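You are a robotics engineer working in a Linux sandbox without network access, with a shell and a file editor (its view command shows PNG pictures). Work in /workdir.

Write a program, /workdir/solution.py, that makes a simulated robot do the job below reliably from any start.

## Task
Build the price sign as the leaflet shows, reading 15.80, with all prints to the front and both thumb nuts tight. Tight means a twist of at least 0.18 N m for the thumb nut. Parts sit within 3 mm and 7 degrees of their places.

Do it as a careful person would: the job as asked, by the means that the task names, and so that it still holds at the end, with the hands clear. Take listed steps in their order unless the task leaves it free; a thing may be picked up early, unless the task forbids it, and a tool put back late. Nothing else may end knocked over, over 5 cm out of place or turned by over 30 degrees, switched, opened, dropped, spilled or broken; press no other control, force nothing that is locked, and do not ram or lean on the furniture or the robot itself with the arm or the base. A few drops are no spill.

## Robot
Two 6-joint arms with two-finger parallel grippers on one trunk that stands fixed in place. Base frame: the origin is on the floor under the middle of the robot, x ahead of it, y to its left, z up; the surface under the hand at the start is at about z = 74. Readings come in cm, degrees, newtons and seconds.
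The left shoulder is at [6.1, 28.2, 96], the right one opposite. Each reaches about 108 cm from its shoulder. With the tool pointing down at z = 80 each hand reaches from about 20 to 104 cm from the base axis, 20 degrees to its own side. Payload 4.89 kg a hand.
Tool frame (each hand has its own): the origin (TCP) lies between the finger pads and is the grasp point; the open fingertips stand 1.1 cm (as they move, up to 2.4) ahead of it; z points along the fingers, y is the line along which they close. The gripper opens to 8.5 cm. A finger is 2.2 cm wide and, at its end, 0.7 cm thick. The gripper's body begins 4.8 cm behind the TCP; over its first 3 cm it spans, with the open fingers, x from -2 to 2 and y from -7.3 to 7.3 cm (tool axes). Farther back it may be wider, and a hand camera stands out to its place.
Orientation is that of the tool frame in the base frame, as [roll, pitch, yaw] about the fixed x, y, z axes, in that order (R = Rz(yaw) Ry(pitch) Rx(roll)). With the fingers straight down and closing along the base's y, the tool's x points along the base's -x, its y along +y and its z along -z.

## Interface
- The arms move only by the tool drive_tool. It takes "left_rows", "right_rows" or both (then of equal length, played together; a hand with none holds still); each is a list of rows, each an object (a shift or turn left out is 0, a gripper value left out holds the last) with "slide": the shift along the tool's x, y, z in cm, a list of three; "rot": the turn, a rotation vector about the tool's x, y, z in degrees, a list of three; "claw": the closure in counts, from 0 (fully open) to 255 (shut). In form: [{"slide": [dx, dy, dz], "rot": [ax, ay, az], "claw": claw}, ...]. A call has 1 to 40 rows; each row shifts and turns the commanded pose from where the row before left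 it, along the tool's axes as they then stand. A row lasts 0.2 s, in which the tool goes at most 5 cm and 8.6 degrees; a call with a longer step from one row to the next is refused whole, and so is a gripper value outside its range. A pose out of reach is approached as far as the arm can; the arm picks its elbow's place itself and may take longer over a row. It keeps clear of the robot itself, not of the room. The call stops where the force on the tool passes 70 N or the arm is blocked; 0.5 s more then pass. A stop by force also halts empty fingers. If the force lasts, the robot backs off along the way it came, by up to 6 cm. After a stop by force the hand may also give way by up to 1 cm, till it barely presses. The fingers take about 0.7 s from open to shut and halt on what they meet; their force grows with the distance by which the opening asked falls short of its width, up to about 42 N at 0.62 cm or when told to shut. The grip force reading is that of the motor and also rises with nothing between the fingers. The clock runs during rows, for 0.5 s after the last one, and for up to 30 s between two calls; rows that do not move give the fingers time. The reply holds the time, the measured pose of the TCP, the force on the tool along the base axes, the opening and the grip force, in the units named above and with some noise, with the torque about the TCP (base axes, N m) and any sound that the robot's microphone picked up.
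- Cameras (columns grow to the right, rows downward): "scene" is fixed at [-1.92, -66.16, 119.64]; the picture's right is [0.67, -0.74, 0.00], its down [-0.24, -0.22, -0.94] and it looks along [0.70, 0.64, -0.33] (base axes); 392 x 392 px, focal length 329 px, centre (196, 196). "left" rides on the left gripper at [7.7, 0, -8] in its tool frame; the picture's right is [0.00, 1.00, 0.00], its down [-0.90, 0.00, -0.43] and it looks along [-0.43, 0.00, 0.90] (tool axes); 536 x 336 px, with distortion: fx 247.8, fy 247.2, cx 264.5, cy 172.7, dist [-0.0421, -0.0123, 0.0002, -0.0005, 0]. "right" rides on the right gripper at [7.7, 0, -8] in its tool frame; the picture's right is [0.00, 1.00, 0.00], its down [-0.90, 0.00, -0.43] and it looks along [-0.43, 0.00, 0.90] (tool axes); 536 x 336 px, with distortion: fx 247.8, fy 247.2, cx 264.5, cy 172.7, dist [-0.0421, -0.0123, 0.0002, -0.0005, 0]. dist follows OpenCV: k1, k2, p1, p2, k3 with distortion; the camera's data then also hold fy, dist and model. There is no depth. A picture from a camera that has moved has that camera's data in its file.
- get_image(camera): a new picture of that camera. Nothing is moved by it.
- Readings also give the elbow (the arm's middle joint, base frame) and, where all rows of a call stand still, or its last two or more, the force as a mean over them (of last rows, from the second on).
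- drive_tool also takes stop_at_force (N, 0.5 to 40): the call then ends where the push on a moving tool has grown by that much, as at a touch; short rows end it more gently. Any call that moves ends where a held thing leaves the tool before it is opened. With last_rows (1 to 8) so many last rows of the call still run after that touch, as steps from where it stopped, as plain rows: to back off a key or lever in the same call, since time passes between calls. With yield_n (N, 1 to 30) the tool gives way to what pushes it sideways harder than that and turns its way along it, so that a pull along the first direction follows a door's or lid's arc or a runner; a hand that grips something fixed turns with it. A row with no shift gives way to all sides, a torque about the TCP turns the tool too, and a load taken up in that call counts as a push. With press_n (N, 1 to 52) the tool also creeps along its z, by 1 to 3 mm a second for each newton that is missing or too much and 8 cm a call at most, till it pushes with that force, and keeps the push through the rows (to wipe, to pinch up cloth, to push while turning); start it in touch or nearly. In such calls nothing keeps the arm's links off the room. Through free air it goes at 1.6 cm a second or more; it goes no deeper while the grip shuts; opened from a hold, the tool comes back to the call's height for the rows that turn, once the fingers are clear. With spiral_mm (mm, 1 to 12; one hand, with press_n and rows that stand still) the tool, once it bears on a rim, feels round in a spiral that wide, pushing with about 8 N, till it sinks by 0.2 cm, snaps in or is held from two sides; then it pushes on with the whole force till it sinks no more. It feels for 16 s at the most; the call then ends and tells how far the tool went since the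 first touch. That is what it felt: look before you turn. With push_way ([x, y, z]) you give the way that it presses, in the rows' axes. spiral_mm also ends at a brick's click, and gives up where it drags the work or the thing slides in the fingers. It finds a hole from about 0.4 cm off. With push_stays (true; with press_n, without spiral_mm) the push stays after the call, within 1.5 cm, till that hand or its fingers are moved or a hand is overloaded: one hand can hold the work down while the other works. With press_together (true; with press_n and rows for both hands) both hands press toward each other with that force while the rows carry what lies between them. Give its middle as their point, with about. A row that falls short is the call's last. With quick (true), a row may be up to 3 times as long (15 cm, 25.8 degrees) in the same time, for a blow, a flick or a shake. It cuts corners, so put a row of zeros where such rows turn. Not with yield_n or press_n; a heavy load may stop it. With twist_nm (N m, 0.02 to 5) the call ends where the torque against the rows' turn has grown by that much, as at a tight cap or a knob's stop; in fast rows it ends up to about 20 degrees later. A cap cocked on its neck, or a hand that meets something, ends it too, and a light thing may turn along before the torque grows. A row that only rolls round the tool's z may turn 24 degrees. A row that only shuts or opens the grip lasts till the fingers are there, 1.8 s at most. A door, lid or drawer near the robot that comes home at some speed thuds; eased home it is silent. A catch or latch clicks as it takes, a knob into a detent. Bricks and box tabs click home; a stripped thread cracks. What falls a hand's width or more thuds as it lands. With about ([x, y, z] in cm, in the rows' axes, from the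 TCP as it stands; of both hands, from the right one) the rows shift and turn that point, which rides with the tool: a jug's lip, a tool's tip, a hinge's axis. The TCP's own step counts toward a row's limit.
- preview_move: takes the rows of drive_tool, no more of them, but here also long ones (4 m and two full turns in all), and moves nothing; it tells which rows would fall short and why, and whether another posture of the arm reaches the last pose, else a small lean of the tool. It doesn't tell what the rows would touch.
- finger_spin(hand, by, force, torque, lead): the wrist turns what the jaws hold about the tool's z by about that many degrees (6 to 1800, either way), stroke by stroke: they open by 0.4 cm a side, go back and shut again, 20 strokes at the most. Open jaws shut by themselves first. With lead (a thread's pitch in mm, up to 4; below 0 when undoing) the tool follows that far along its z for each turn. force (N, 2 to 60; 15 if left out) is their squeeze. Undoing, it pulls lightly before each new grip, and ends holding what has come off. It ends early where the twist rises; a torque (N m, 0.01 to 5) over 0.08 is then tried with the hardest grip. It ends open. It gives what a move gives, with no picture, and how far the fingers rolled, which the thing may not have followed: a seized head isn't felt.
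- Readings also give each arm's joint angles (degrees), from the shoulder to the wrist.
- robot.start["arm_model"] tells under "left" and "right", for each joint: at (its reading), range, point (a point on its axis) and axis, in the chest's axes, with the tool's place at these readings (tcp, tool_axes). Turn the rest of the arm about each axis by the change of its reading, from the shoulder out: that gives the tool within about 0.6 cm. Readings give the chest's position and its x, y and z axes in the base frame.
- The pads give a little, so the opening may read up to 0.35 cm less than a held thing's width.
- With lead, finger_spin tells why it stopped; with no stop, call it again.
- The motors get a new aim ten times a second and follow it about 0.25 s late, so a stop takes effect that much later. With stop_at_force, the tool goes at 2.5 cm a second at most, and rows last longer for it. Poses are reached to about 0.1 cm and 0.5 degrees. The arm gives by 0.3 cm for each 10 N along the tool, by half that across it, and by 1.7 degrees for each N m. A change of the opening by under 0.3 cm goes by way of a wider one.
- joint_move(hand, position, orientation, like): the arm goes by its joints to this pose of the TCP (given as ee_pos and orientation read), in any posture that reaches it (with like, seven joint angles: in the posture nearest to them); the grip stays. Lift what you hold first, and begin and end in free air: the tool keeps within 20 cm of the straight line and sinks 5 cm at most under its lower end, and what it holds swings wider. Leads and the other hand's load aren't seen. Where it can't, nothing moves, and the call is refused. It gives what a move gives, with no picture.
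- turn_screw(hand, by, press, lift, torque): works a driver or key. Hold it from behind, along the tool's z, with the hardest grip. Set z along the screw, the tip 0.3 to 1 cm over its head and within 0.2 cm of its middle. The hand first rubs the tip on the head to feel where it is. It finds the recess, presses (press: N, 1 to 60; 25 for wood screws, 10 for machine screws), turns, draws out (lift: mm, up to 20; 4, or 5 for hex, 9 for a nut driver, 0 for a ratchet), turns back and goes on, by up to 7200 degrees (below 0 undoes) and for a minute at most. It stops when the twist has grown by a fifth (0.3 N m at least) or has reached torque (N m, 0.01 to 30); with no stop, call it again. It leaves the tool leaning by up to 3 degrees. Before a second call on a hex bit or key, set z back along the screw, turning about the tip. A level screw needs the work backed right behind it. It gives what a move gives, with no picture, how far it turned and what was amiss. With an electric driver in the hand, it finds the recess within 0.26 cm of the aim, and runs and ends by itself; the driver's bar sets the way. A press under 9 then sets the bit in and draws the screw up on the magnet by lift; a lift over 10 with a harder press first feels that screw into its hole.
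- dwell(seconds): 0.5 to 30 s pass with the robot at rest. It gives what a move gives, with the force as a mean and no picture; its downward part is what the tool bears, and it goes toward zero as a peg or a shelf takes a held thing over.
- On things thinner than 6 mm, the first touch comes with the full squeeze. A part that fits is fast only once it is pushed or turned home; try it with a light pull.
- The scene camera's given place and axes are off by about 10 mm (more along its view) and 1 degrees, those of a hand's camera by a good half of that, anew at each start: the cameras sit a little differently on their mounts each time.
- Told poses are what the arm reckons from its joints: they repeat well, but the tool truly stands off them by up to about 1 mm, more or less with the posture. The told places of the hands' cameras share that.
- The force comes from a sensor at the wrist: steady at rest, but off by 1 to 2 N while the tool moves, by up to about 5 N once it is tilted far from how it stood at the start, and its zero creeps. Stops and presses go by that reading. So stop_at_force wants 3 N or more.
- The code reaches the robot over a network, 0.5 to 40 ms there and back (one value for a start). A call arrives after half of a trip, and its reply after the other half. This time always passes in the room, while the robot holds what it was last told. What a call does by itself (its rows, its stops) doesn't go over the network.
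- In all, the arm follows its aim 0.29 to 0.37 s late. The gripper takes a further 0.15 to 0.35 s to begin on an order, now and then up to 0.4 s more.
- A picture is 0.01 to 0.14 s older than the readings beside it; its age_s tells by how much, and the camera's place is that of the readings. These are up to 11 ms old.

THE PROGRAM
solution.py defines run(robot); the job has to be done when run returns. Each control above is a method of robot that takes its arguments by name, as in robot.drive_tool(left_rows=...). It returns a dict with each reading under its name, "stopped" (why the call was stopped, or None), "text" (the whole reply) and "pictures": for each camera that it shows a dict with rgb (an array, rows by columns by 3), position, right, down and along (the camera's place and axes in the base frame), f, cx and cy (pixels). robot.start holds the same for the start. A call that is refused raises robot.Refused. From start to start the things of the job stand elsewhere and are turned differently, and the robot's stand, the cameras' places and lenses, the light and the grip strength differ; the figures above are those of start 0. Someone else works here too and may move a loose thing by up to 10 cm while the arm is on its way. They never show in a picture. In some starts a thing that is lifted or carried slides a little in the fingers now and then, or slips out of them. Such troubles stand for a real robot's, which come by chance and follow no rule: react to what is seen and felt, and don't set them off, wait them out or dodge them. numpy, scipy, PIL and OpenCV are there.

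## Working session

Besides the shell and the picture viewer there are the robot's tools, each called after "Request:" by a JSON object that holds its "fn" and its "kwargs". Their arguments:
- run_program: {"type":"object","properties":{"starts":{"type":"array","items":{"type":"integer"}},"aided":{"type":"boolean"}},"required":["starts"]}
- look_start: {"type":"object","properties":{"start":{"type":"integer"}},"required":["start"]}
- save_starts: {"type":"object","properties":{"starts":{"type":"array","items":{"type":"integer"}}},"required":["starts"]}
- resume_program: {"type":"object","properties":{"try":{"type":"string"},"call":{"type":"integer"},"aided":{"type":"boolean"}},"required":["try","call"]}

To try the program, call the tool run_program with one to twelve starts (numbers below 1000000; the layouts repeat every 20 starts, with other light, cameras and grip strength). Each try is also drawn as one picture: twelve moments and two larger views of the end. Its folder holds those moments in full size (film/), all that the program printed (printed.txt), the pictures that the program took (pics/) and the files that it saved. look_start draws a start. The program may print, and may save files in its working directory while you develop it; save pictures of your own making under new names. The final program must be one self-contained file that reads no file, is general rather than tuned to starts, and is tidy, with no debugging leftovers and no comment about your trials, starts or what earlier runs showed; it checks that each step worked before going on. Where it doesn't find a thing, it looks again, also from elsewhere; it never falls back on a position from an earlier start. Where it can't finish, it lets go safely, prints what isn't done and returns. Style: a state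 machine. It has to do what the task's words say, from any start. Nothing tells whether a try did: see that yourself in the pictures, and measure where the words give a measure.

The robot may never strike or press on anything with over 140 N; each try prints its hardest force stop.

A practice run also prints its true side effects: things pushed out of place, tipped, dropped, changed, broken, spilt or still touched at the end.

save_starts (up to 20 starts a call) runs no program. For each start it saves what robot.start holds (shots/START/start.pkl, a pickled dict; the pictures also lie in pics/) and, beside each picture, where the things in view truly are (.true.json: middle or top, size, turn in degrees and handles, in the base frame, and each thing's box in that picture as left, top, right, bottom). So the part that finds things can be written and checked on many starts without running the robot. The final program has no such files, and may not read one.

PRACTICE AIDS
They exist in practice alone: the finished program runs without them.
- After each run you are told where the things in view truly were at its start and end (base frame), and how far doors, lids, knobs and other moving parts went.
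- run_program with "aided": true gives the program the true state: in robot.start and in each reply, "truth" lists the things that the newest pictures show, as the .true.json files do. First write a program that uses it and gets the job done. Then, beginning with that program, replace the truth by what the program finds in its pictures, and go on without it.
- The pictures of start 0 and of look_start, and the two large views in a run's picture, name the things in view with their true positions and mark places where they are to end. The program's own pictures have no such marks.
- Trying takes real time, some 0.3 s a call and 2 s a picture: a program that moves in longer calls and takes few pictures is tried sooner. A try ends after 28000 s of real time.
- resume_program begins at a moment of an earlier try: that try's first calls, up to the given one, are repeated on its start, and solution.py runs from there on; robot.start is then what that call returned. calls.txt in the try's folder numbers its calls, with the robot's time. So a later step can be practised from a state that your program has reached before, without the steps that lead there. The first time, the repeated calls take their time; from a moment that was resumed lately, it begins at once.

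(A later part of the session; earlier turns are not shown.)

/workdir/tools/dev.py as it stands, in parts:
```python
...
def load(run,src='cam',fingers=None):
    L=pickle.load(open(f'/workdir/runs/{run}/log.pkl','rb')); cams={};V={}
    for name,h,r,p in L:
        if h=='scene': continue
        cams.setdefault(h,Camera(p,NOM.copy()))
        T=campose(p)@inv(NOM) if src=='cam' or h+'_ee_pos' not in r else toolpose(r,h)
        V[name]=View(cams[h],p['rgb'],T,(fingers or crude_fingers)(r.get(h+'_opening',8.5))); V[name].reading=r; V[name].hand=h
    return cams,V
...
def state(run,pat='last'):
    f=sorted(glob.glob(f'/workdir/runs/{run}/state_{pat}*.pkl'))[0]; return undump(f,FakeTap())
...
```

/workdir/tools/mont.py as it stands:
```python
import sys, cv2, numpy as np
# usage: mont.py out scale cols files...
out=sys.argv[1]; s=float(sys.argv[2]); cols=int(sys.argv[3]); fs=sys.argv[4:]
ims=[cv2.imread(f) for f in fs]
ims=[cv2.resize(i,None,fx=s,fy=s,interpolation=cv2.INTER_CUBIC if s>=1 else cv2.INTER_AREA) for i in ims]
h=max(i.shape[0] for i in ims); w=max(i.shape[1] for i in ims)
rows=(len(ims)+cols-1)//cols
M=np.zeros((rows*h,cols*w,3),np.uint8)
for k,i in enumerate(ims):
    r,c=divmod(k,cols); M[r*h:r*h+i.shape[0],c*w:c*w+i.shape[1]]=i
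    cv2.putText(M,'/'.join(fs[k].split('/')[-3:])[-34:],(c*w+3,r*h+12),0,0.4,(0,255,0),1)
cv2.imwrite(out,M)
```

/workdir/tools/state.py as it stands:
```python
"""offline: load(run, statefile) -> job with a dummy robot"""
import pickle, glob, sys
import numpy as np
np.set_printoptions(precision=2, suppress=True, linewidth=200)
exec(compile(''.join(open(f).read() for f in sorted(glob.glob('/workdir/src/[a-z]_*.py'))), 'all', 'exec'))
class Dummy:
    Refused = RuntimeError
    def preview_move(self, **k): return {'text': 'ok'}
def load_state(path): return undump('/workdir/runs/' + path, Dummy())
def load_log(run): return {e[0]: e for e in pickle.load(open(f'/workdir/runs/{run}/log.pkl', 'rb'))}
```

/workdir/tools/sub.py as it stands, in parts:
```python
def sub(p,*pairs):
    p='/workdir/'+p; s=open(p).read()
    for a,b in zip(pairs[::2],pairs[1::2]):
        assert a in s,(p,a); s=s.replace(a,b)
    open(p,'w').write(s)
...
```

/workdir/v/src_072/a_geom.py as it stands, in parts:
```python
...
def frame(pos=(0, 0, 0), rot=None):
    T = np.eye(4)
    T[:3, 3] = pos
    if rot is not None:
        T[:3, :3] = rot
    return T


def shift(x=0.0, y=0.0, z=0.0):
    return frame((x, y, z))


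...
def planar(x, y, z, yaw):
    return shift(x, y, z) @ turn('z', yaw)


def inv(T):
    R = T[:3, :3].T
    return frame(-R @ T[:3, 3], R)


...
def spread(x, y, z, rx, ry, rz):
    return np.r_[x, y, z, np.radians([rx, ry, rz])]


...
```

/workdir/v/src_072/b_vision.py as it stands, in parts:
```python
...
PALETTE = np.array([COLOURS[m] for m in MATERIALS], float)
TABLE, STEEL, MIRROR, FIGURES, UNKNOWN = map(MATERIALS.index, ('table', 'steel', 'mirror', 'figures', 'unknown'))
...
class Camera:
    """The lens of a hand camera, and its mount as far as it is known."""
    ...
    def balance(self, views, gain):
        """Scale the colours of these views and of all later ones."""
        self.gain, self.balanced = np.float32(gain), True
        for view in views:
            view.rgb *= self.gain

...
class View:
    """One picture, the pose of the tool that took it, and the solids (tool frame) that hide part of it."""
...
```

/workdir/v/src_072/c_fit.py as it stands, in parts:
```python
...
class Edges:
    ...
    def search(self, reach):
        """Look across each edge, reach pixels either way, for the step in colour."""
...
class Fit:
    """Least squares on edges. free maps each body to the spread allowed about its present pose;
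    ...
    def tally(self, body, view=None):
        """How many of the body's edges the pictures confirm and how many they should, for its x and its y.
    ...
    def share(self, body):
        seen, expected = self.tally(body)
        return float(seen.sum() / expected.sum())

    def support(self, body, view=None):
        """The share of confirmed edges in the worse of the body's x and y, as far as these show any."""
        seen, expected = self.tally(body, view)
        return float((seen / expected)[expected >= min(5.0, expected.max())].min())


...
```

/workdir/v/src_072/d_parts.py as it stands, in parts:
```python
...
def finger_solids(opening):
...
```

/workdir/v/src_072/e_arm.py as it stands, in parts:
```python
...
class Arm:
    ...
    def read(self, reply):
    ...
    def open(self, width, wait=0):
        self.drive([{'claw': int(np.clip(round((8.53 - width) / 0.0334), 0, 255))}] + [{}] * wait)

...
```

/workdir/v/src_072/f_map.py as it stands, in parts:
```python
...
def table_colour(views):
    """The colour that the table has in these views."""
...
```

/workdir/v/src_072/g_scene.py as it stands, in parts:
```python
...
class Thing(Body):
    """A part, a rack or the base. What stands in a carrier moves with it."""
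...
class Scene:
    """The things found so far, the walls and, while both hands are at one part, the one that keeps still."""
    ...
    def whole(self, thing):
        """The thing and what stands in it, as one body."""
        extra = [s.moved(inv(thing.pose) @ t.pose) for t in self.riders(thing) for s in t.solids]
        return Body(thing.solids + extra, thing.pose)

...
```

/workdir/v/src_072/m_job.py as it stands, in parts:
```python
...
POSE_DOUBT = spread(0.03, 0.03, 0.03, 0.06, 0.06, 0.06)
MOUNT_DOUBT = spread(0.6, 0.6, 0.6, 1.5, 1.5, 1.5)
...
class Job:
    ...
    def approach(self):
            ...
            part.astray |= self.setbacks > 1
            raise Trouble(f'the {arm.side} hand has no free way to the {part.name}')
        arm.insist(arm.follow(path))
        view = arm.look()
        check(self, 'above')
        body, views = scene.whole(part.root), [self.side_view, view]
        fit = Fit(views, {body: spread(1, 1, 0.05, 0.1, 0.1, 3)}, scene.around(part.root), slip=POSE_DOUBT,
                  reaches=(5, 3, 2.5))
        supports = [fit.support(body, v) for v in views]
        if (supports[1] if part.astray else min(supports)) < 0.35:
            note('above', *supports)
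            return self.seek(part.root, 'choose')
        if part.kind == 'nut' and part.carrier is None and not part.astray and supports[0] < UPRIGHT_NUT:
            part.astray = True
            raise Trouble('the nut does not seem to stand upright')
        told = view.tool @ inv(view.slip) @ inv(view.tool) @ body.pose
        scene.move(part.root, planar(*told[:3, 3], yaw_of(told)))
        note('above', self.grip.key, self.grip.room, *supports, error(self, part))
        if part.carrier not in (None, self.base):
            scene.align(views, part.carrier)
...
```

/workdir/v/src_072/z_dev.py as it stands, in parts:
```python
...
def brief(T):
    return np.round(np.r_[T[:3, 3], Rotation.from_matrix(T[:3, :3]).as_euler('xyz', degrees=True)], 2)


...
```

View /workdir/runs/072_start304/film.png

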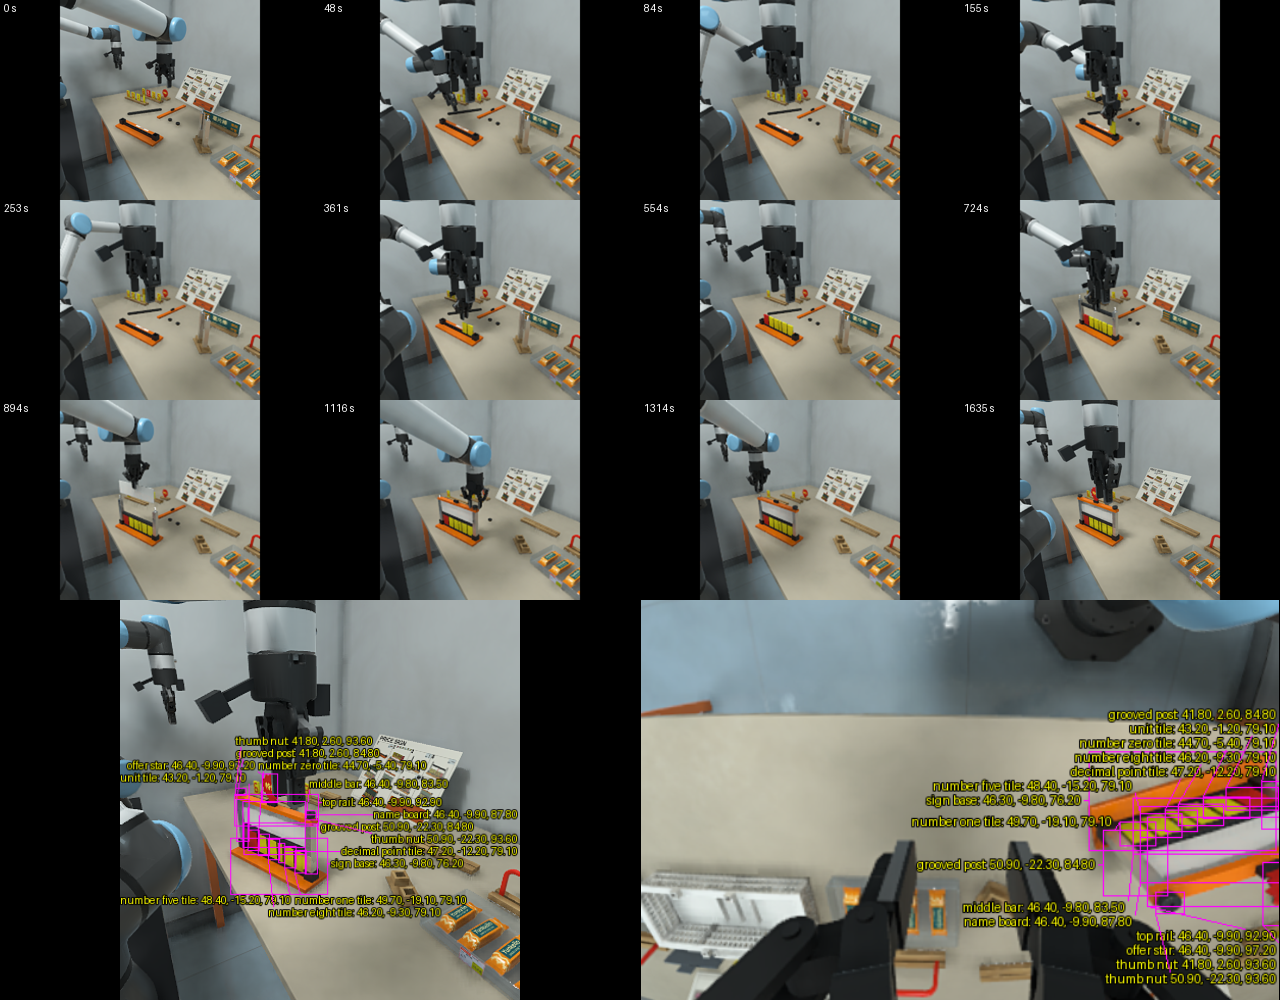

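```bash
cd /workdir; cat > /tmp/e072.txt <<'E'
300: 70.8 -1.8 -88 | 70.4 8.1 -88 70.5 4.0 -88 70.6 0.8 -88 70.7 -2.4 -88 70.9 -6.5 -87 71.1 -11.0 -88 70.2 11.5 -89 71.3 -15.0 91 70.7 -1.8 -88 70.7 -1.7 -88 70.9 -1.7 -88 70.8 -1.7 -88 71.3 -14.9 0 70.2 11.5 0
301: 64.1 -3.5 -92 | 64.5 6.3 -92 64.4 2.2 -92 64.2 -1.0 -92 64.0 -4.2 -92 63.9 -8.3 -92 63.8 -12.8 -92 64.7 9.7 -94 63.6 -16.7 86 64.2 -3.5 88 64.1 -3.5 -92 64.1 -3.5 88 64.2 -3.5 -92 64.7 9.7 0 63.6 -16.7 0
302: 59.4 -0.4 -97 | 60.5 9.4 -97 60.0 5.4 -98 59.7 2.2 -97 59.3 -1.0 -96 58.8 -5.1 -97 58.3 -9.6 -97 61.0 12.8 -99 57.8 -13.6 81 59.4 -0.5 -97 59.4 -0.4 -97 59.5 -0.4 -97 59.4 -0.4 -97 57.8 -13.6 0 61.0 12.7 0
303: 59.7 0.3 -91 | 59.9 10.2 -91 59.8 6.1 -92 59.8 2.9 -91 59.7 -0.3 -91 59.5 -4.4 -91 59.5 -8.9 -91 60.0 13.6 -93 59.4 -13.0 87 59.7 0.3 89 59.7 0.4 -91 59.7 0.4 89 59.7 0.4 -91 59.4 -13.0 0 60.0 13.6 0
304: 46.3 -9.8 110 | 49.7 -19.1 110 48.4 -15.2 109 47.2 -12.2 110 46.2 -9.3 110 44.7 -5.4 110 43.2 -1.2 110 50.9 -22.3 108 41.8 2.6 -72 46.4 -9.8 110 46.4 -9.9 110 46.4 -9.9 111 46.4 -9.9 110 41.8 2.6 0 50.9 -22.3 0
305: 67.5 -1.2 -83 | 66.3 8.6 -83 66.8 4.5 -84 67.2 1.3 -83 67.6 -1.8 -83 68.0 -5.9 -83 68.6 -10.4 -83 65.9 12.0 -85 69.1 -14.4 95 67.6 -1.2 -83 67.5 -1.1 -83 67.6 -1.1 97 67.6 -1.1 -83 65.9 12.0 0 69.1 -14.4 0
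306: 63.0 4.1 -82 | 61.5 13.9 -82 62.2 9.8 -82 62.6 6.6 -82 63.1 3.5 -82 63.6 -0.6 -82 64.3 -5.1 -81 61.1 17.3 -84 64.9 -9.1 96 63.0 4.1 98 63.0 4.1 -82 63.0 4.1 -81 63.1 4.1 -81 64.9 -9.1 0 61.1 17.3 0
307: 61.3 7.3 -90 | 61.2 17.1 -90 61.2 13.0 -90 61.2 9.9 -90 61.3 6.6 -90 61.3 2.5 -90 61.3 -2.0 -90 61.2 20.6 -91 61.3 -6.0 88 61.3 7.3 91 61.3 7.3 -90 61.2 7.4 -90 61.3 7.3 -90 61.2 20.6 0 61.3 -6.0 0
308: 65.4 -0.1 -92 | 65.8 9.8 -92 65.6 5.8 -92 65.5 2.5 -92 65.4 -0.6 -92 65.3 -4.8 -92 65.1 -9.3 -92 65.8 13.2 -93 65.0 -13.3 87 65.4 -0.1 88 65.4 0.0 -92 65.5 0.0 88 65.5 0.0 -92 65.0 -13.3 0 65.8 13.2 0
309: 62.6 -4.3 -87 | 62.0 5.6 -87 62.3 1.5 -87 62.4 -1.8 -87 62.6 -4.9 -87 62.8 -9.1 -87 63.1 -13.5 -87 61.9 9.0 -89 63.3 -17.6 91 62.6 -4.3 93 62.6 -4.3 -87 62.6 -4.2 -87 62.6 -4.2 -87 63.3 -17.6 0 61.9 8.9 0
310: 64.0 -1.5 -90 | 64.0 8.4 -90 64.0 4.3 -90 63.9 1.1 -90 63.9 -2.1 -90 63.9 -6.2 -90 64.0 -10.7 -90 64.0 11.8 -92 64.0 -14.9 88 64.0 -1.5 90 64.0 -1.5 -90 64.0 -1.5 -90 64.2 -1.5 -90 64.0 -14.9 0 64.0 11.8 0
311: 71.0 -3.0 -88 | 70.7 6.9 -88 70.8 2.7 -89 70.8 -0.4 -88 71.0 -3.7 -88 71.1 -7.8 -88 71.3 -12.3 -88 70.6 10.2 -90 71.3 -16.3 89 71.0 -3.0 -88 71.0 -3.0 -88 71.0 -3.0 -88 71.0 -3.1 -88 70.6 10.2 0 71.3 -16.3 0
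E
python tools/offsets.py /tmp/e072.txt; ls runs/072_start304/pics | grep png | tr '\n' ' ' | cut -c1-1500; wc -l runs/072_start304/calls.txt
```

```text
300 max off 0.20 (nut) max turn 1.0
301 max off 0.12 (unit) max turn 2.0
302 max off 0.12 (5) max turn 2.0
303 max off 0.10 (board) max turn 2.0
304 max off 0.14 (8) max turn 2.0
305 max off 0.14 (rail) max turn 2.0
306 max off 0.10 (star) max turn 2.0
307 max off 0.14 (rail) max turn 2.0
308 max off 0.14 (rail) max turn 1.0
309 max off 0.10 (rail) max turn 2.0
310 max off 0.20 (star) max turn 2.0
311 max off 0.14 (.) max turn 3.0
000_left.png 000_right.png 000_scene.png 001_left.png 002_right.png 008_left.png 011_left.png 015_left.png 021_right.png 024_right.png 028_right.png 032_right.png 035_right.png 039_right.png 042_right.png 048_left.png 052_left.png 055_left.png 059_left.png 063_left.png 067_left.png 070_left.png 076_right.png 082_left.png 087_left.png 097_left.png 166_left.png 178_left.png 181_left.png 184_left.png 191_left.png 194_left.png 198_left.png 202_left.png 205_left.png 209_left.png 218_left.png 227_left.png 230_left.png 233_left.png 236_left.png 240_left.png 244_left.png 256_left.png 267_left.png 270_left.png 273_left.png 277_left.png 288_left.png 295_left.png 298_left.png 301_left.png 305_left.png 315_left.png 322_left.png 325_left.png 328_left.png 332_left.png 341_left.png 348_left.png 352_left.png 355_left.png 359_left.png 368_left.png 377_left.png 380_left.png 383_left.png 386_left.png 392_right.png 396_right.png 406_right.png 417_right.png 420_right.png 423_right.png 428_right.png 436_right.png 445_right.png 448_right.png 453_left.png 457_left.png 467_left.png 520_left.png 523_left.png 529_right.png 533_right.png 536_right.png 539_right.png 543_right.png 546_right.png 552_right.png 556_right.png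 559_right.png 562_right.png 567_right.png 570_right.png 576_right.png 580_right.png 583_right.png 586_right.png 590_right.png 593_right.png 600_right.png 604_right.png 607_right.png 610_right.png 614_right.png 622_right.png 668_right.png 671_right.png 676_left.png 680_left.png 692_left.p
830 runs/072_start304/calls.txt
```

```bash
cd /workdir; cd runs/072_start304/pics; python /workdir/tools/mont.py /workdir/v/m304.png 0.75 3 529_right.png 533_right.png 543_right.png 546_right.png 556_right.png 559_right.png 600_right.png 604_right.png 087_left.png; for f in 529_right 533_right 543_right 546_right 556_right 559_right 567_right 570_right 576_right 580_right 583_right 586_right 590_right 593_right 600_right 604_right 607_right; do python -c "
import json; d=json.load(open('$f.json')); print('$f', [round(x,1) for x in d['position']], [round(x,2) for x in d['along']])"; done
```

```text
529_right [84.0, -30.2, 98.2] [0.43, 0.04, -0.9]
533_right [89.4, -22.3, 94.2] [0.05, -0.43, -0.9]
543_right [89.4, -22.3, 94.1] [0.05, -0.43, -0.9]
546_right [75.8, -36.6, 110.3] [0.42, -0.07, -0.9]
556_right [92.2, -20.8, 107.7] [-0.07, -0.42, -0.9]
559_right [80.8, -29.6, 107.6] [0.43, -0.0, -0.9]
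567_right [89.4, -22.3, 94.3] [0.05, -0.43, -0.9]
570_right [75.8, -36.6, 110.2] [0.43, -0.08, -0.9]
576_right [74.2, -36.2, 115.0] [0.43, -0.08, -0.9]
580_right [92.2, -20.7, 107.7] [-0.07, -0.43, -0.9]
583_right [80.8, -29.7, 107.8] [0.43, 0.0, -0.9]
586_right [91.5, -39.3, 107.7] [-0.07, 0.42, -0.9]
590_right [89.3, -22.3, 94.2] [0.05, -0.43, -0.9]
593_right [75.8, -36.6, 110.3] [0.42, -0.07, -0.9]
600_right [74.3, -36.3, 115.0] [0.42, -0.07, -0.9]
604_right [92.2, -20.8, 107.7] [-0.07, -0.42, -0.9]
607_right [80.8, -29.6, 107.7] [0.43, -0.0, -0.9]
```

View /workdir/v/m304.png

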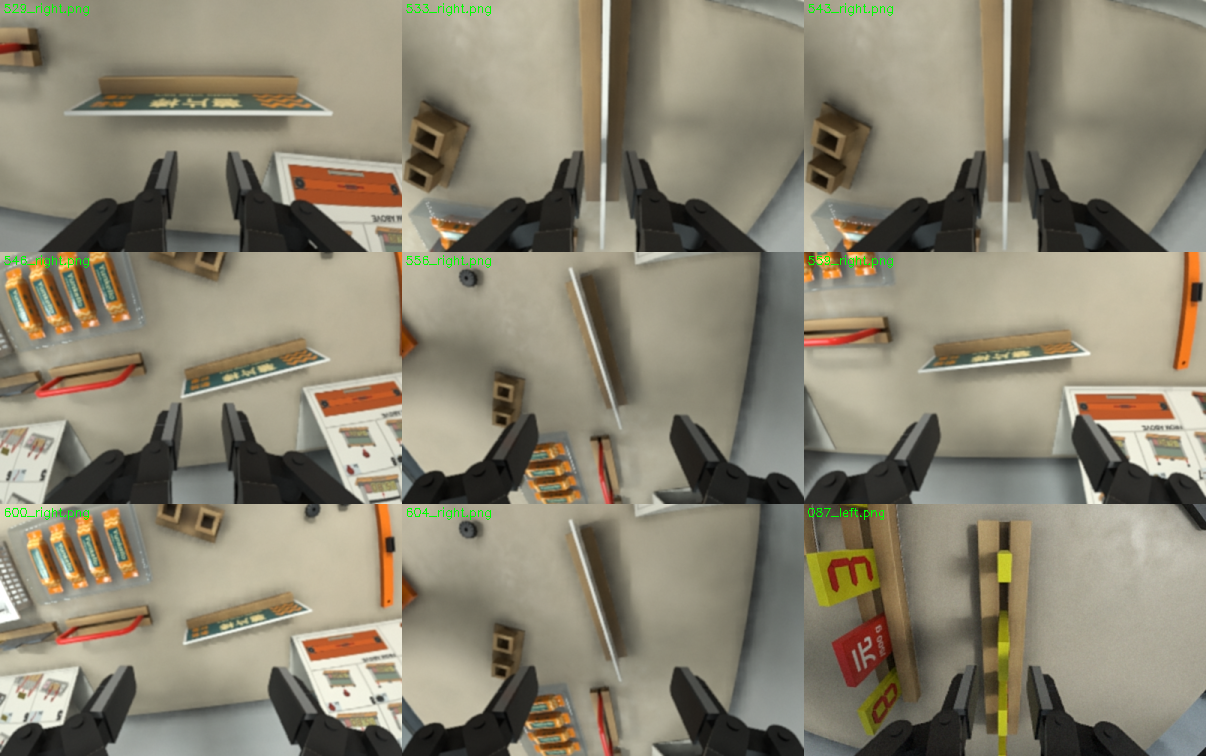

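```bash
cd /workdir; sed -n 1,145p src/g_scene.py; grep -n "def support" -B2 -A22 src/c_fit.py; sed -n 95,147p src/b_vision.py
```

```text
# ---------------------------------------------------------------- what stands where

SHAPES = {'base': base_solids, 'post': post_solids, 'bar': bar_solids, 'board': board_solids, 'rail': rail_solids,
          'nut': nut_solids, 'star': star_solids, 'leaflet': leaflet_solids, 'post rack': post_holder_solids,
          'tile rack': lambda: rack_solids(26, 0.92), 'board rack': lambda: rack_solids(24, 0.5),
          'star rack': lambda: rack_solids(9, 0.5)}
LOADS = {'tile rack': [('tile', x, 0) for x in RACK_SLOTS], 'post rack': [('post', -3.5, 0), ('post', 3.5, 180)],
         'board rack': [('board', 0, 0)], 'star rack': [('star', 0, 0)]}
PATCHES = {
    'base': [Patch('orange', 1.5, both(30.3), both(8.9)), Patch('plain', 1.5, both(10), both(1.1, -3.4), None)],
    'rail': [Patch('orange', 1.2, both(29.2), both(2.4))],
    'bar': [Patch('dark', 1.2, both(24.4), both(1.8)), Patch('plain', 1.2, both(24.4), both(6), None)],
    'nut': [Patch('dark', 1.2, both(2.1), both(2.1)), Patch('plain', 1.2, both(6), both(6), None)],
    'tile rack': [Patch('wood', 2.0, both(26), both(4.4))],
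    'star rack': [Patch('wood', 2.0, both(9), both(4.4))],
    'board rack': [Patch('wood', 2.0, both(24), both(4.4))],
    'post rack': [Patch('wood', 0.8, both(12), both(6))],
    'leaflet': [Patch('white', 0.8, both(42), (0.2, 1.4), None), Patch('table', 0, both(42), (-2.5, -0.6), None),
                Patch('white', 4, both(42), (-1, 5))],
}
RIDER_PATCHES = {'tile': ('print', 2.0), 'star': ('red', 6.0), 'board': ('cool', 24.0)}
KIT = ('base', 'leaflet', 'tile rack', 'tile rack', 'star rack', 'board rack', 'post rack', 'rail', 'bar', 'nut', 'nut')
LEAST_MATCH = {'base': 0.27, 'leaflet': 0.14, 'tile rack': 0.45, 'star rack': 0.48, 'board rack': 0.27,
               'post rack': 0.28, 'rail': 0.5, 'bar': 0.52, 'nut': 0.68}
SLOTS = {'tile rack': (26, RACK_FLOOR), 'board rack': (24, RACK_FLOOR), 'star rack': (9, RACK_FLOOR),
         'base': (23, PLATE)}
ON_TABLE = spread(1.5, 1.5, 0.03, 0.03, 0.03, 8)
SURE = 0.46
STILL = (0, 1)


class Thing(Body):
    """A part, a rack or the base. What stands in a carrier moves with it."""

    def __init__(self, kind, pose, carrier=None):
        self.kind, self.carrier, self.home, self.print = kind, carrier, None, None
        self.placed, self.astray = False, False
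        self.name = 'unread' if kind == 'tile' else kind
        super().__init__(tile_solids(self.name) if kind == 'tile' else SHAPES[kind](), pose)

    def label(self, name):
        if self.kind == 'tile':
            self.name, self.solids = name, tile_solids(name)

    @property
    def height(self):
        return bounds(self.solids)[1][2]

    @property
    def middle(self):
        return self.middle_at(self.pose)

    def middle_at(self, pose):
        return apply(pose, np.mean(bounds(self.solids), 0))

    @property
    def root(self):
        return self.carrier or self

    @property
    def home_pose(self):
        """Where it was first taken from."""
        carrier, place = self.home
        return place if carrier is None else carrier.pose @ place


class Scene:
    """The things found so far, the walls and, while both hands are at one part, the one that keeps still."""

    def __init__(self):
        self.things, self.front_edge, self.left_edge = [], 20.0, 80.0
        self.hand = []

    @property
    def back_edge(self):
        """The table reaches at least as far as the leaflet's stand."""
        return min([t.pose[0, 3] + 21 for t in self.every('leaflet')] + [115.0])

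    @property
    def right_end(self):
        """The y at which the kit's stretch of the table ends; other goods lie beyond it."""
        return min(t.pose[1, 3] for t in self.things if not t.astray) - 10

    def walls(self):
        """The walls, and the robot's own trunk."""
        return [Body([box('unknown', (-30, 20), both(90), (0, 100))], np.eye(4)),
                Body([box('unknown', (-60, 160), (0, 30), (0, 220))], shift(y=self.left_edge)),
                Body([box('unknown', (0, 30), (-160, 160), (0, 220))], shift(x=self.back_edge))]

    def shapes(self, but):
        """All but that thing as obstacles, each in its true shape."""
        return Obstacles(pieces([t for t in self.things if t is not but]) + self.walls(), TABLE_HEIGHT)

    def map(self, views):
        return Map(views, (self.front_edge + 1, self.back_edge - 4), (-56, self.left_edge - 1))

    def every(self, kind):
        return [t for t in self.things if t.kind == kind]

    def riders(self, thing):
        return [t for t in self.things if t.carrier is thing]

    def whole(self, thing):
        """The thing and what stands in it, as one body."""
        extra = [s.moved(inv(thing.pose) @ t.pose) for t in self.riders(thing) for s in t.solids]
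        return Body(thing.solids + extra, thing.pose)

    def move(self, thing, pose):
        for rider in self.riders(thing):
            rider.pose = pose @ inv(thing.pose) @ rider.pose
        thing.pose = pose

    def around(self, thing):
        """What else may hide the thing in a picture."""
        return self.hand + [t for t in self.things
                            if thing not in (t, t.carrier) and np.linalg.norm(t.pose[:2, 3] - thing.pose[:2, 3]) < 35]

    def refine(self, thing, views, reach):
        """Fit a thing that is within reach (cm) of its pose to the views; gives the share of confirmed edges."""
        body, others = self.whole(thing), self.around(thing)
        length = np.ptp(bounds(thing.solids), axis=0)[0]
        swing = STILL if thing.kind == 'nut' else (min(12, 70 * reach / length), 9)
        snap(body, views, others, step_grid((reach, 17), (reach, 17), STILL, STILL, STILL, swing))
        fit = Fit(views, {body: ON_TABLE}, others, reaches=(4, 2.5))
        self.move(thing, planar(*body.pose[:2, 3], TABLE_HEIGHT, yaw_of(body.pose)))
        return fit.support(body)

    def confirm(self, thing, view):
        """Touch up a thing's pose if the view shows it about there; else leave it and give False."""
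        was, body = thing.pose, self.whole(thing)
        fit = Fit([view], {body: spread(0.15, 0.15, 0.03, 0.03, 0.03, 0.4)}, self.around(thing), reaches=(4, 2.5))
        self.move(thing, planar(*body.pose[:2, 3], TABLE_HEIGHT, yaw_of(body.pose)))
        note('confirm', fit.support(body))
        if fit.support(body) > SURE or self.refine(thing, [view], 1.0) > SURE:
            return True
        self.move(thing, was)
        return False

    def align(self, views, thing):
        """Correct the views' poses by a thing whose pose is taken as right."""
        Fit(views, {}, self.around(thing), [self.whole(thing)], slip=spread(0.15, 0.15, 0.1, 0.2, 0.2, 0.3),
            reaches=(4, 2.5))

169-        return float(seen.sum() / expected.sum())
170-
171:    def support(self, body, view=None):
172-        """The share of confirmed edges in the worse of the body's x and y, as far as these show any."""
173-        seen, expected = self.tally(body, view)
174-        return float((seen / expected)[expected >= min(5.0, expected.max())].min())
175-
176-
177-def snap(body, views, others, steps):
178-    """Give the body that one of the small steps (six-vectors) after which the views show most of its edges."""
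179-    votes = -1e-3 * np.abs(steps).sum(1)
180-    for view in views:
181-        e = Edges(view, body, others, 5.0)
182-        if len(e.points):
183-            at, across = e.project()
184-            T = inv(view.pose) @ body.pose
185-            moves = [view.camera.pixels(apply(T @ step_frame(1e-3 * unit), e.points)) - at for unit in np.eye(6)]
186-            spots = np.round(at + np.tensordot(steps, np.array(moves) * 1e3, 1)).astype(int)
187-            spots = np.clip(spots, 0, view.camera.size - 1)
188-            wanted = (across[:, :, None] * e.contrast[:, None, :]).reshape(-1, 6).astype(np.float32)
189-            rise = np.einsum('snk,nk->sn', view.gradient[spots[..., 1], spots[..., 0]], wanted)
190-            votes += np.clip((rise - 1.5) / 7, 0, 1).sum(1)
191-    body.pose = body.pose @ step_frame(steps[votes.argmax()])
192-
193-
            disc = b * b - a * (o[:2] @ o[:2] - h[0] ** 2)
            root = np.sqrt(np.maximum(disc, 0))
            enter[:, 0] = enter[:, 1] = np.where(disc > 0, (-b - root) / a, np.inf)
            leave[:, 0] = leave[:, 1] = (-b + root) / a
        t, axis = enter.max(1), enter.argmax(1)
        hit = (t < leave.min(1)) & (t > 0) & (t < depth[near])
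        axis, rows = axis[hit], near[hit]
        depth[rows], material[rows] = t[hit], solid.material
        normal[rows] = -np.sign(d[hit, axis])[:, None] * T[:3, :3].T[axis]
    return depth, material, normal


class Camera:
    """The lens of a hand camera, and its mount as far as it is known."""

    def __init__(self, picture, mount):
        self.focal = np.array([picture['f'], picture.get('fy', picture['f'])], float)
        self.centre = np.array([picture['cx'], picture['cy']], float) - 0.5
        self.dist = np.array(picture.get('dist', np.zeros(5)), float)
        self.size = np.array(picture['rgb'].shape[1::-1])
        self.mount = mount
        self.gain, self.balanced = np.ones(3, np.float32), False
        self.dazzled = np.median(picture['rgb']) > 235

    def balance(self, views, gain):
        """Scale the colours of these views and of all later ones."""
        self.gain, self.balanced = np.float32(gain), True
        for view in views:
            view.rgb *= self.gain

    def bend(self, p):
        k1, k2, p1, p2, k3 = self.dist
        x, y = p[..., 0], p[..., 1]
        r2 = np.minimum(x * x + y * y, 2.5)
        gain = 1 + r2 * (k1 + r2 * (k2 + r2 * k3))
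        return np.stack([x * gain + 2 * p1 * x * y + p2 * (r2 + 2 * x * x),
                         y * gain + p1 * (r2 + 2 * y * y) + 2 * p2 * x * y], -1)

    def pixels(self, points):
        z = np.maximum(points[..., 2:], 1e-3)
        return np.clip(self.bend(points[..., :2] / z), -50, 50) * self.focal + self.centre

    def rays(self, pixels):
        seen = (np.asarray(pixels, float) - self.centre) / self.focal
        p = seen.copy()
        for _ in range(8):
            p += seen - self.bend(p)
        return np.concatenate([p, np.ones_like(p[..., :1])], -1)

    def inside(self, pixels, margin=0.0):
        return ((pixels >= margin) & (pixels <= self.size - 1 - margin)).all(-1)
```

```bash
cd /workdir; sed -n 150,175p src/c_fit.py; grep -h "^    above" runs/0[3-7]*/notes.txt | awk '{print}' | python -c "
import sys,re
v=[]
for l in sys.stdin:
    m=re.search(r'\) (-?[\d.]+) ([\d.]+) ([\d.]+) err',l)
    if m: v.append((float(m[2]),float(m[3])))
    else: print(l.strip()[:100])
import numpy as np
v=np.array(v); print(len(v), np.percentile(v,[0,0.5,1,2,5,25,50],axis=0))
" | tail -50
```

```text
            g += J.T @ (miss * weight)
        step = -np.linalg.solve(H, g)
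        for k, (thing, name, _) in enumerate(self.unknowns):
            setattr(thing, name, getattr(thing, name) @ step_frame(step[6 * k:6 * k + 6]))

    def tally(self, body, view=None):
        """How many of the body's edges the pictures confirm and how many they should, for its x and its y.
        Mere folds count less than changes of colour, and less is expected of an overexposed picture."""
        seen, expected = np.zeros(2), np.full(2, 1.0)
        for e in self.edges:
            if e.body is body and view in (None, e.view) and len(e.points):
                weight = e.slopes(inv(e.view.pose) @ body.pose)[:, :2] ** 2
                weight /= (weight.sum(1, keepdims=True) + 1e-6) * np.where(e.sides[:, :1] == e.sides[:, 1:], 4, 1)
                seen += weight[(np.abs(e.misses()) < 1.3) & (e.strength > 0.15)].sum(0)
                expected += weight.sum(0) * (0.7 if e.view.camera.dazzled else 1.0)
        return seen, expected

    def share(self, body):
        seen, expected = self.tally(body)
        return float(seen.sum() / expected.sum())

    def support(self, body, view=None):
        """The share of confirmed edges in the worse of the body's x and y, as far as these show any."""
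        seen, expected = self.tally(body, view)
        return float((seen / expected)[expected >= min(5.0, expected.max())].min())

above 0.91 0.0
above 0.94 0.0
above 0.89 0.03
above 0.59 0.26
above 0.37 0.33
above 0.42 0.17
above 0.34 0.0
above 0.4 0.17
above 0.48 0.17
above 0.41 0.17
above 0.46 0.33
above 0.91 0.0
above 0.93 0.0
above 0.73 0.3
above 0.7 0.33
above 0.82 0.3
above 0.92 0.05
above 0.92 0.05
1425 [[0.09  0.35 ]
 [0.35  0.39 ]
 [0.38  0.47 ]
 [0.48  0.5  ]
 [0.56  0.612]
 [0.65  0.78 ]
 [0.75  0.86 ]]
```

```bash
cd /workdir; cat > /tmp/t304.py <<'E'
exec(open('/workdir/tools/state.py').read())
from PIL import Image
import json
NOTES = sys.stdout
def load(name):
    d = json.load(open(f'/workdir/runs/072_start304/pics/{name}.json')); d['rgb'] = np.array(Image.open(f'/workdir/runs/072_start304/pics/{name}.png').convert('RGB'))
    return d, frame(d['position'], Rotation.from_matrix(np.column_stack([d[k] for k in ('right', 'down', 'along')])).as_matrix())
NOM = frame((7.7, 0, -8), Rotation.from_matrix(np.column_stack([(0, 1, 0), (-0.9, 0, -0.43), (-0.43, 0, 0.9)])).as_matrix())
cam = Camera(load('529_right')[0], NOM.copy())
def view(name, opening):
    d, P = load(name); return View(cam, d['rgb'], P @ inv(NOM), finger_solids(opening))
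ov = [view(n, 8.5) for n in ('021_right', '024_right', '028_right')]
cam.balance(ov, PALETTE[TABLE] / table_colour(ov)); print(cam.gain)
scene = Scene()
rack = Thing('board rack', planar(90.1, -29.9, 74, -83)); board = Thing('board', rack.pose @ shift(z=0.8), rack); scene.things = [rack, board]
views = [view('529_right', 3.2), view('533_right', 2.8), view('556_right', 8.5), view('559_right', 8.5), view('586_right', 8.5)]
body = scene.whole(rack)
f = Fit(views, {body: spread(.1,.1,.03,.03,.03,.5)}, [], mount=MOUNT_DOUBT, reaches=(16, 10, 6, 3))
print(brief(body.pose), brief(inv(NOM) @ cam.mount), [round(f.support(body, v), 2) for v in views])
for a in ('533_right', '543_right', '567_right', '590_right', '610_right', '614_right'):
    vs = [view('529_right', 3.2), view(a, 2.8)]
    body = scene.whole(rack)
    fit = Fit(vs, {body: spread(1, 1, 0.05, 0.1, 0.1, 3)}, [], slip=POSE_DOUBT, reaches=(5, 3, 2.5))
    print(a, brief(vs[1].tool), brief(body.pose), [round(fit.support(body, v), 2) for v in vs], fit.tally(body, vs[1]))
E
python /tmp/t304.py
```

```text
[0.8  0.81 0.85]
[ 90.26 -30.03  74.    -0.    -0.01 -83.12] [-0.3   0.11  0.08 -0.24 -0.04 -0.54] [0.69, 0.3, 0.37, 0.62, 0.87]
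533_right [  90.26  -29.97   86.2  -179.92    0.04   96.81] [ 90.25 -30.03  74.    -0.07  -0.04 -83.15] [0.69, 0.3] (array([  3., 153.]), array([ 10., 191.]))
543_right [ 90.25 -29.92  86.14 179.94   0.06  96.51] [ 90.25 -30.03  74.    -0.07  -0.04 -83.15] [0.69, 0.1] (array([  1., 148.]), array([ 10., 191.]))
567_right [ 90.29 -30.    86.3  179.98   0.2   96.76] [ 90.25 -30.03  73.99  -0.07  -0.04 -83.15] [0.69, 0.0] (array([  0., 139.]), array([ 11., 190.]))
590_right [  90.21  -29.96   86.27 -179.86    0.11   96.53] [ 90.24 -30.04  74.    -0.07  -0.05 -83.16] [0.69, 0.18] (array([  2., 152.]), array([ 11., 192.]))
610_right [  90.19  -31.84   99.7  -179.93    0.01  -79.94] [ 90.25 -30.04  74.    -0.08  -0.02 -83.12] [0.69, 0.87] (array([ 13., 135.]), array([ 15., 141.]))
614_right [  90.3   -29.94   86.22 -179.8     0.15   96.53] [ 90.25 -30.03  74.    -0.07  -0.04 -83.15] [0.69, 0.45] (array([  5., 157.]), array([ 11., 192.]))
```

```bash
cd /workdir; python - <<'E'
exec(open('/workdir/tools/sub.py').read())
sub('src/c_fit.py', '''    def share(self, body):
        seen, expected = self.tally(body)
''', '''    def share(self, body, view=None):
        seen, expected = self.tally(body, view)
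''')
sub('src/m_job.py', '''        supports = [fit.support(body, v) for v in views]
        if (supports[1] if part.astray''', '''        supports = [fit.support(body, v) for v in views]
        if part.carrier is not None and part.carrier is self.refound:
            supports[1] = fit.share(body, view)  # a rack's ends hardly show from above
        if (supports[1] if part.astray''')
E
diff -r src v/src_072; cat tools/strip.py; ./final.sh; diff solution.py v/final_072.py; grep -n "#" solution.py | cut -c1-140; sed -n 1,40p solution.py; tail -22 solution.py
```

```text
diff -r src/c_fit.py v/src_072/c_fit.py
167,168c167,168
<     def share(self, body, view=None):
<         seen, expected = self.tally(body, view)
---
>     def share(self, body):
>         seen, expected = self.tally(body)
diff -r src/m_job.py v/src_072/m_job.py
462,463d461
<         if part.carrier is not None and part.carrier is self.refound:
<             supports[1] = fit.share(body, view)  # a rack's ends hardly show from above
import glob,re
HEAD='''"""Builds the price sign 15.80 with two arms, as a state machine (class Job).

The hand cameras find the kit by its colours and measure each part by fitting its shape to the edges in their
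pictures. The parts go in one by one in the leaflet's order: they are felt down into their places and checked from
two sides, and each nut has to hold a measured twist. What was moved is looked for again, and what has slipped out
of the fingers is found, stood upright and taken anew.
"""
'''
TAIL='''

def run(robot):
    job = Job(robot)
    while job.state != 'end':
        job.advance()
    job.report()
'''
out=[]
for l in ''.join(open(f).read() for f in sorted(glob.glob('/workdir/src/[a-w]_*.py'))).split('\n'):
    if re.match(r"\s*(note\(|check\(self|look\(self|traced\(|thing\.matches = |before = heading|if isinstance\(trouble, ValueError\): note)",l) or l.endswith('# dev'): continue
    out.append(l)
print(HEAD+'\n'.join(out).rstrip()+'\n'+TAIL,end='')
  2778  17101 141144 solution.py
433,434c433,434
<     def share(self, body, view=None):
<         seen, expected = self.tally(body, view)
---
>     def share(self, body):
>         seen, expected = self.tally(body)
2245,2246d2244
<         if part.carrier is not None and part.carrier is self.refound:
<             supports[1] = fit.share(body, view)  # a rack's ends hardly show from above
17:# ---------------------------------------------------------------- frames (cm, degrees)
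92:# ---------------------------------------------------------------- shapes and pictures
269:# ---------------------------------------------------------------- fitting shapes to edges
466:# ---------------------------------------------------------------- the kit
467:# Every part has its origin in the middle of its foot, x along the sign in the way of reading,
468:# y to the back and z up. A post's groove lies on its +x side.
567:# ---------------------------------------------------------------- arms
989:# ---------------------------------------------------------------- finding things on the table
1112:# ---------------------------------------------------------------- what stands where
1355:# ---------------------------------------------------------------- prints and grooves
1431:# ---------------------------------------------------------------- a part that has fallen
1650:# ---------------------------------------------------------------- taking up a part as it lies
1651:# A part is righted in steps, from one rest on the table to the next. A rest is given as a turn from upright;
1652:# from the slanting ones the part tips on by itself.
1799:# ---------------------------------------------------------------- the job
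1900:    # ------------------------------------------------------------ helpers
2095:    # ------------------------------------------------------------ states: getting to know the table
2196:    # ------------------------------------------------------------ states: one part after the other
2246:            supports[1] = fit.share(body, view)  # a rack's ends hardly show from above
2399:    # ------------------------------------------------------------ states: putting things right
2433:    # ------------------------------------------------------------ states: a part that has fallen
2661:    # ------------------------------------------------------------ states: from one hand to the other
2735:    # ------------------------------------------------------------ states: ending
"""Builds the price sign 15.80 with two arms, as a state machine (class Job).

The hand cameras find the kit by its colours and measure each part by fitting its shape to the edges in their
pictures. The parts go in one by one in the leaflet's order: they are felt down into their places and checked from
two sides, and each nut has to hold a measured twist. What was moved is looked for again, and what has slipped out
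of the fingers is found, stood upright and taken anew.
"""
from copy import copy
from functools import cached_property
from itertools import chain, islice, product, takewhile

import cv2
import numpy as np
from scipy.spatial.transform import Rotation


# ---------------------------------------------------------------- frames (cm, degrees)

def frame(pos=(0, 0, 0), rot=None):
    T = np.eye(4)
    T[:3, 3] = pos
    if rot is not None:
        T[:3, :3] = rot
    return T


def shift(x=0.0, y=0.0, z=0.0):
    return frame((x, y, z))


def turn(axis, deg):
    return frame(rot=Rotation.from_euler(axis, deg, degrees=True).as_matrix())


def planar(x, y, z, yaw):
    return shift(x, y, z) @ turn('z', yaw)


def inv(T):
    R = T[:3, :3].T
        return 'end'

    def finish(self):
        self.use(self.other(self.arm))
        self.go_home(self.arm)
        return 'end'

    def report(self):
        undone = [name for step, (name, _) in enumerate(STEPS) if step not in self.fitted]
        if undone:
            say('Not done; still to be fitted:', ', '.join(undone))
        if self.unconfirmed:
            say('Fitted, but not seen to sit right:', ', '.join(self.unconfirmed))
        if not undone and not self.unconfirmed:
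            say('The sign is built, and both nuts are tight.')


def run(robot):
    job = Job(robot)
    while job.state != 'end':
        job.advance()
    job.report()
```

```bash
cd /workdir; python tools/lint2.py solution.py; awk 'length>120{print FILENAME": "FNR": "length}' solution.py; python -m pyflakes solution.py 2>&1 | head; cd runs/072_start304/pics; python /workdir/tools/mont.py /workdir/v/m304b.png 0.75 3 097_left.png 166_left.png 178_left.png 181_left.png 191_left.png 198_left.png; ls | grep png | tail -32 | tr '\n' ' '
```

```text
python3.13: No module named pyflakes
593_right.png 600_right.png 604_right.png 607_right.png 610_right.png 614_right.png 622_right.png 668_right.png 671_right.png 676_left.png 680_left.png 692_left.png 711_left.png 714_left.png 719_right.png 723_right.png 732_right.png 750_right.png 753_right.png 756_right.png 760_right.png 769_right.png 823_right.png 827_right.png 840_right.png 858_right.png 861_right.png 866_left.png 870_left.png 879_left.png 888_left.png 891_left.png 
```

View /workdir/v/m304b.png

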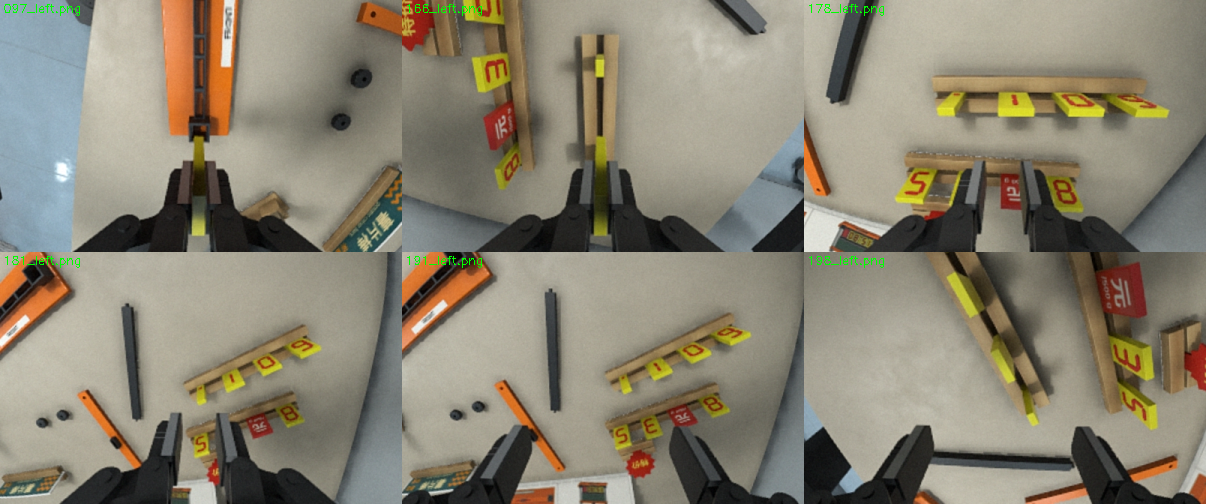

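```bash
cd /workdir; cp solution.py v/final_073.py; cp -r src v/src_073
```

```text
(no output)
```

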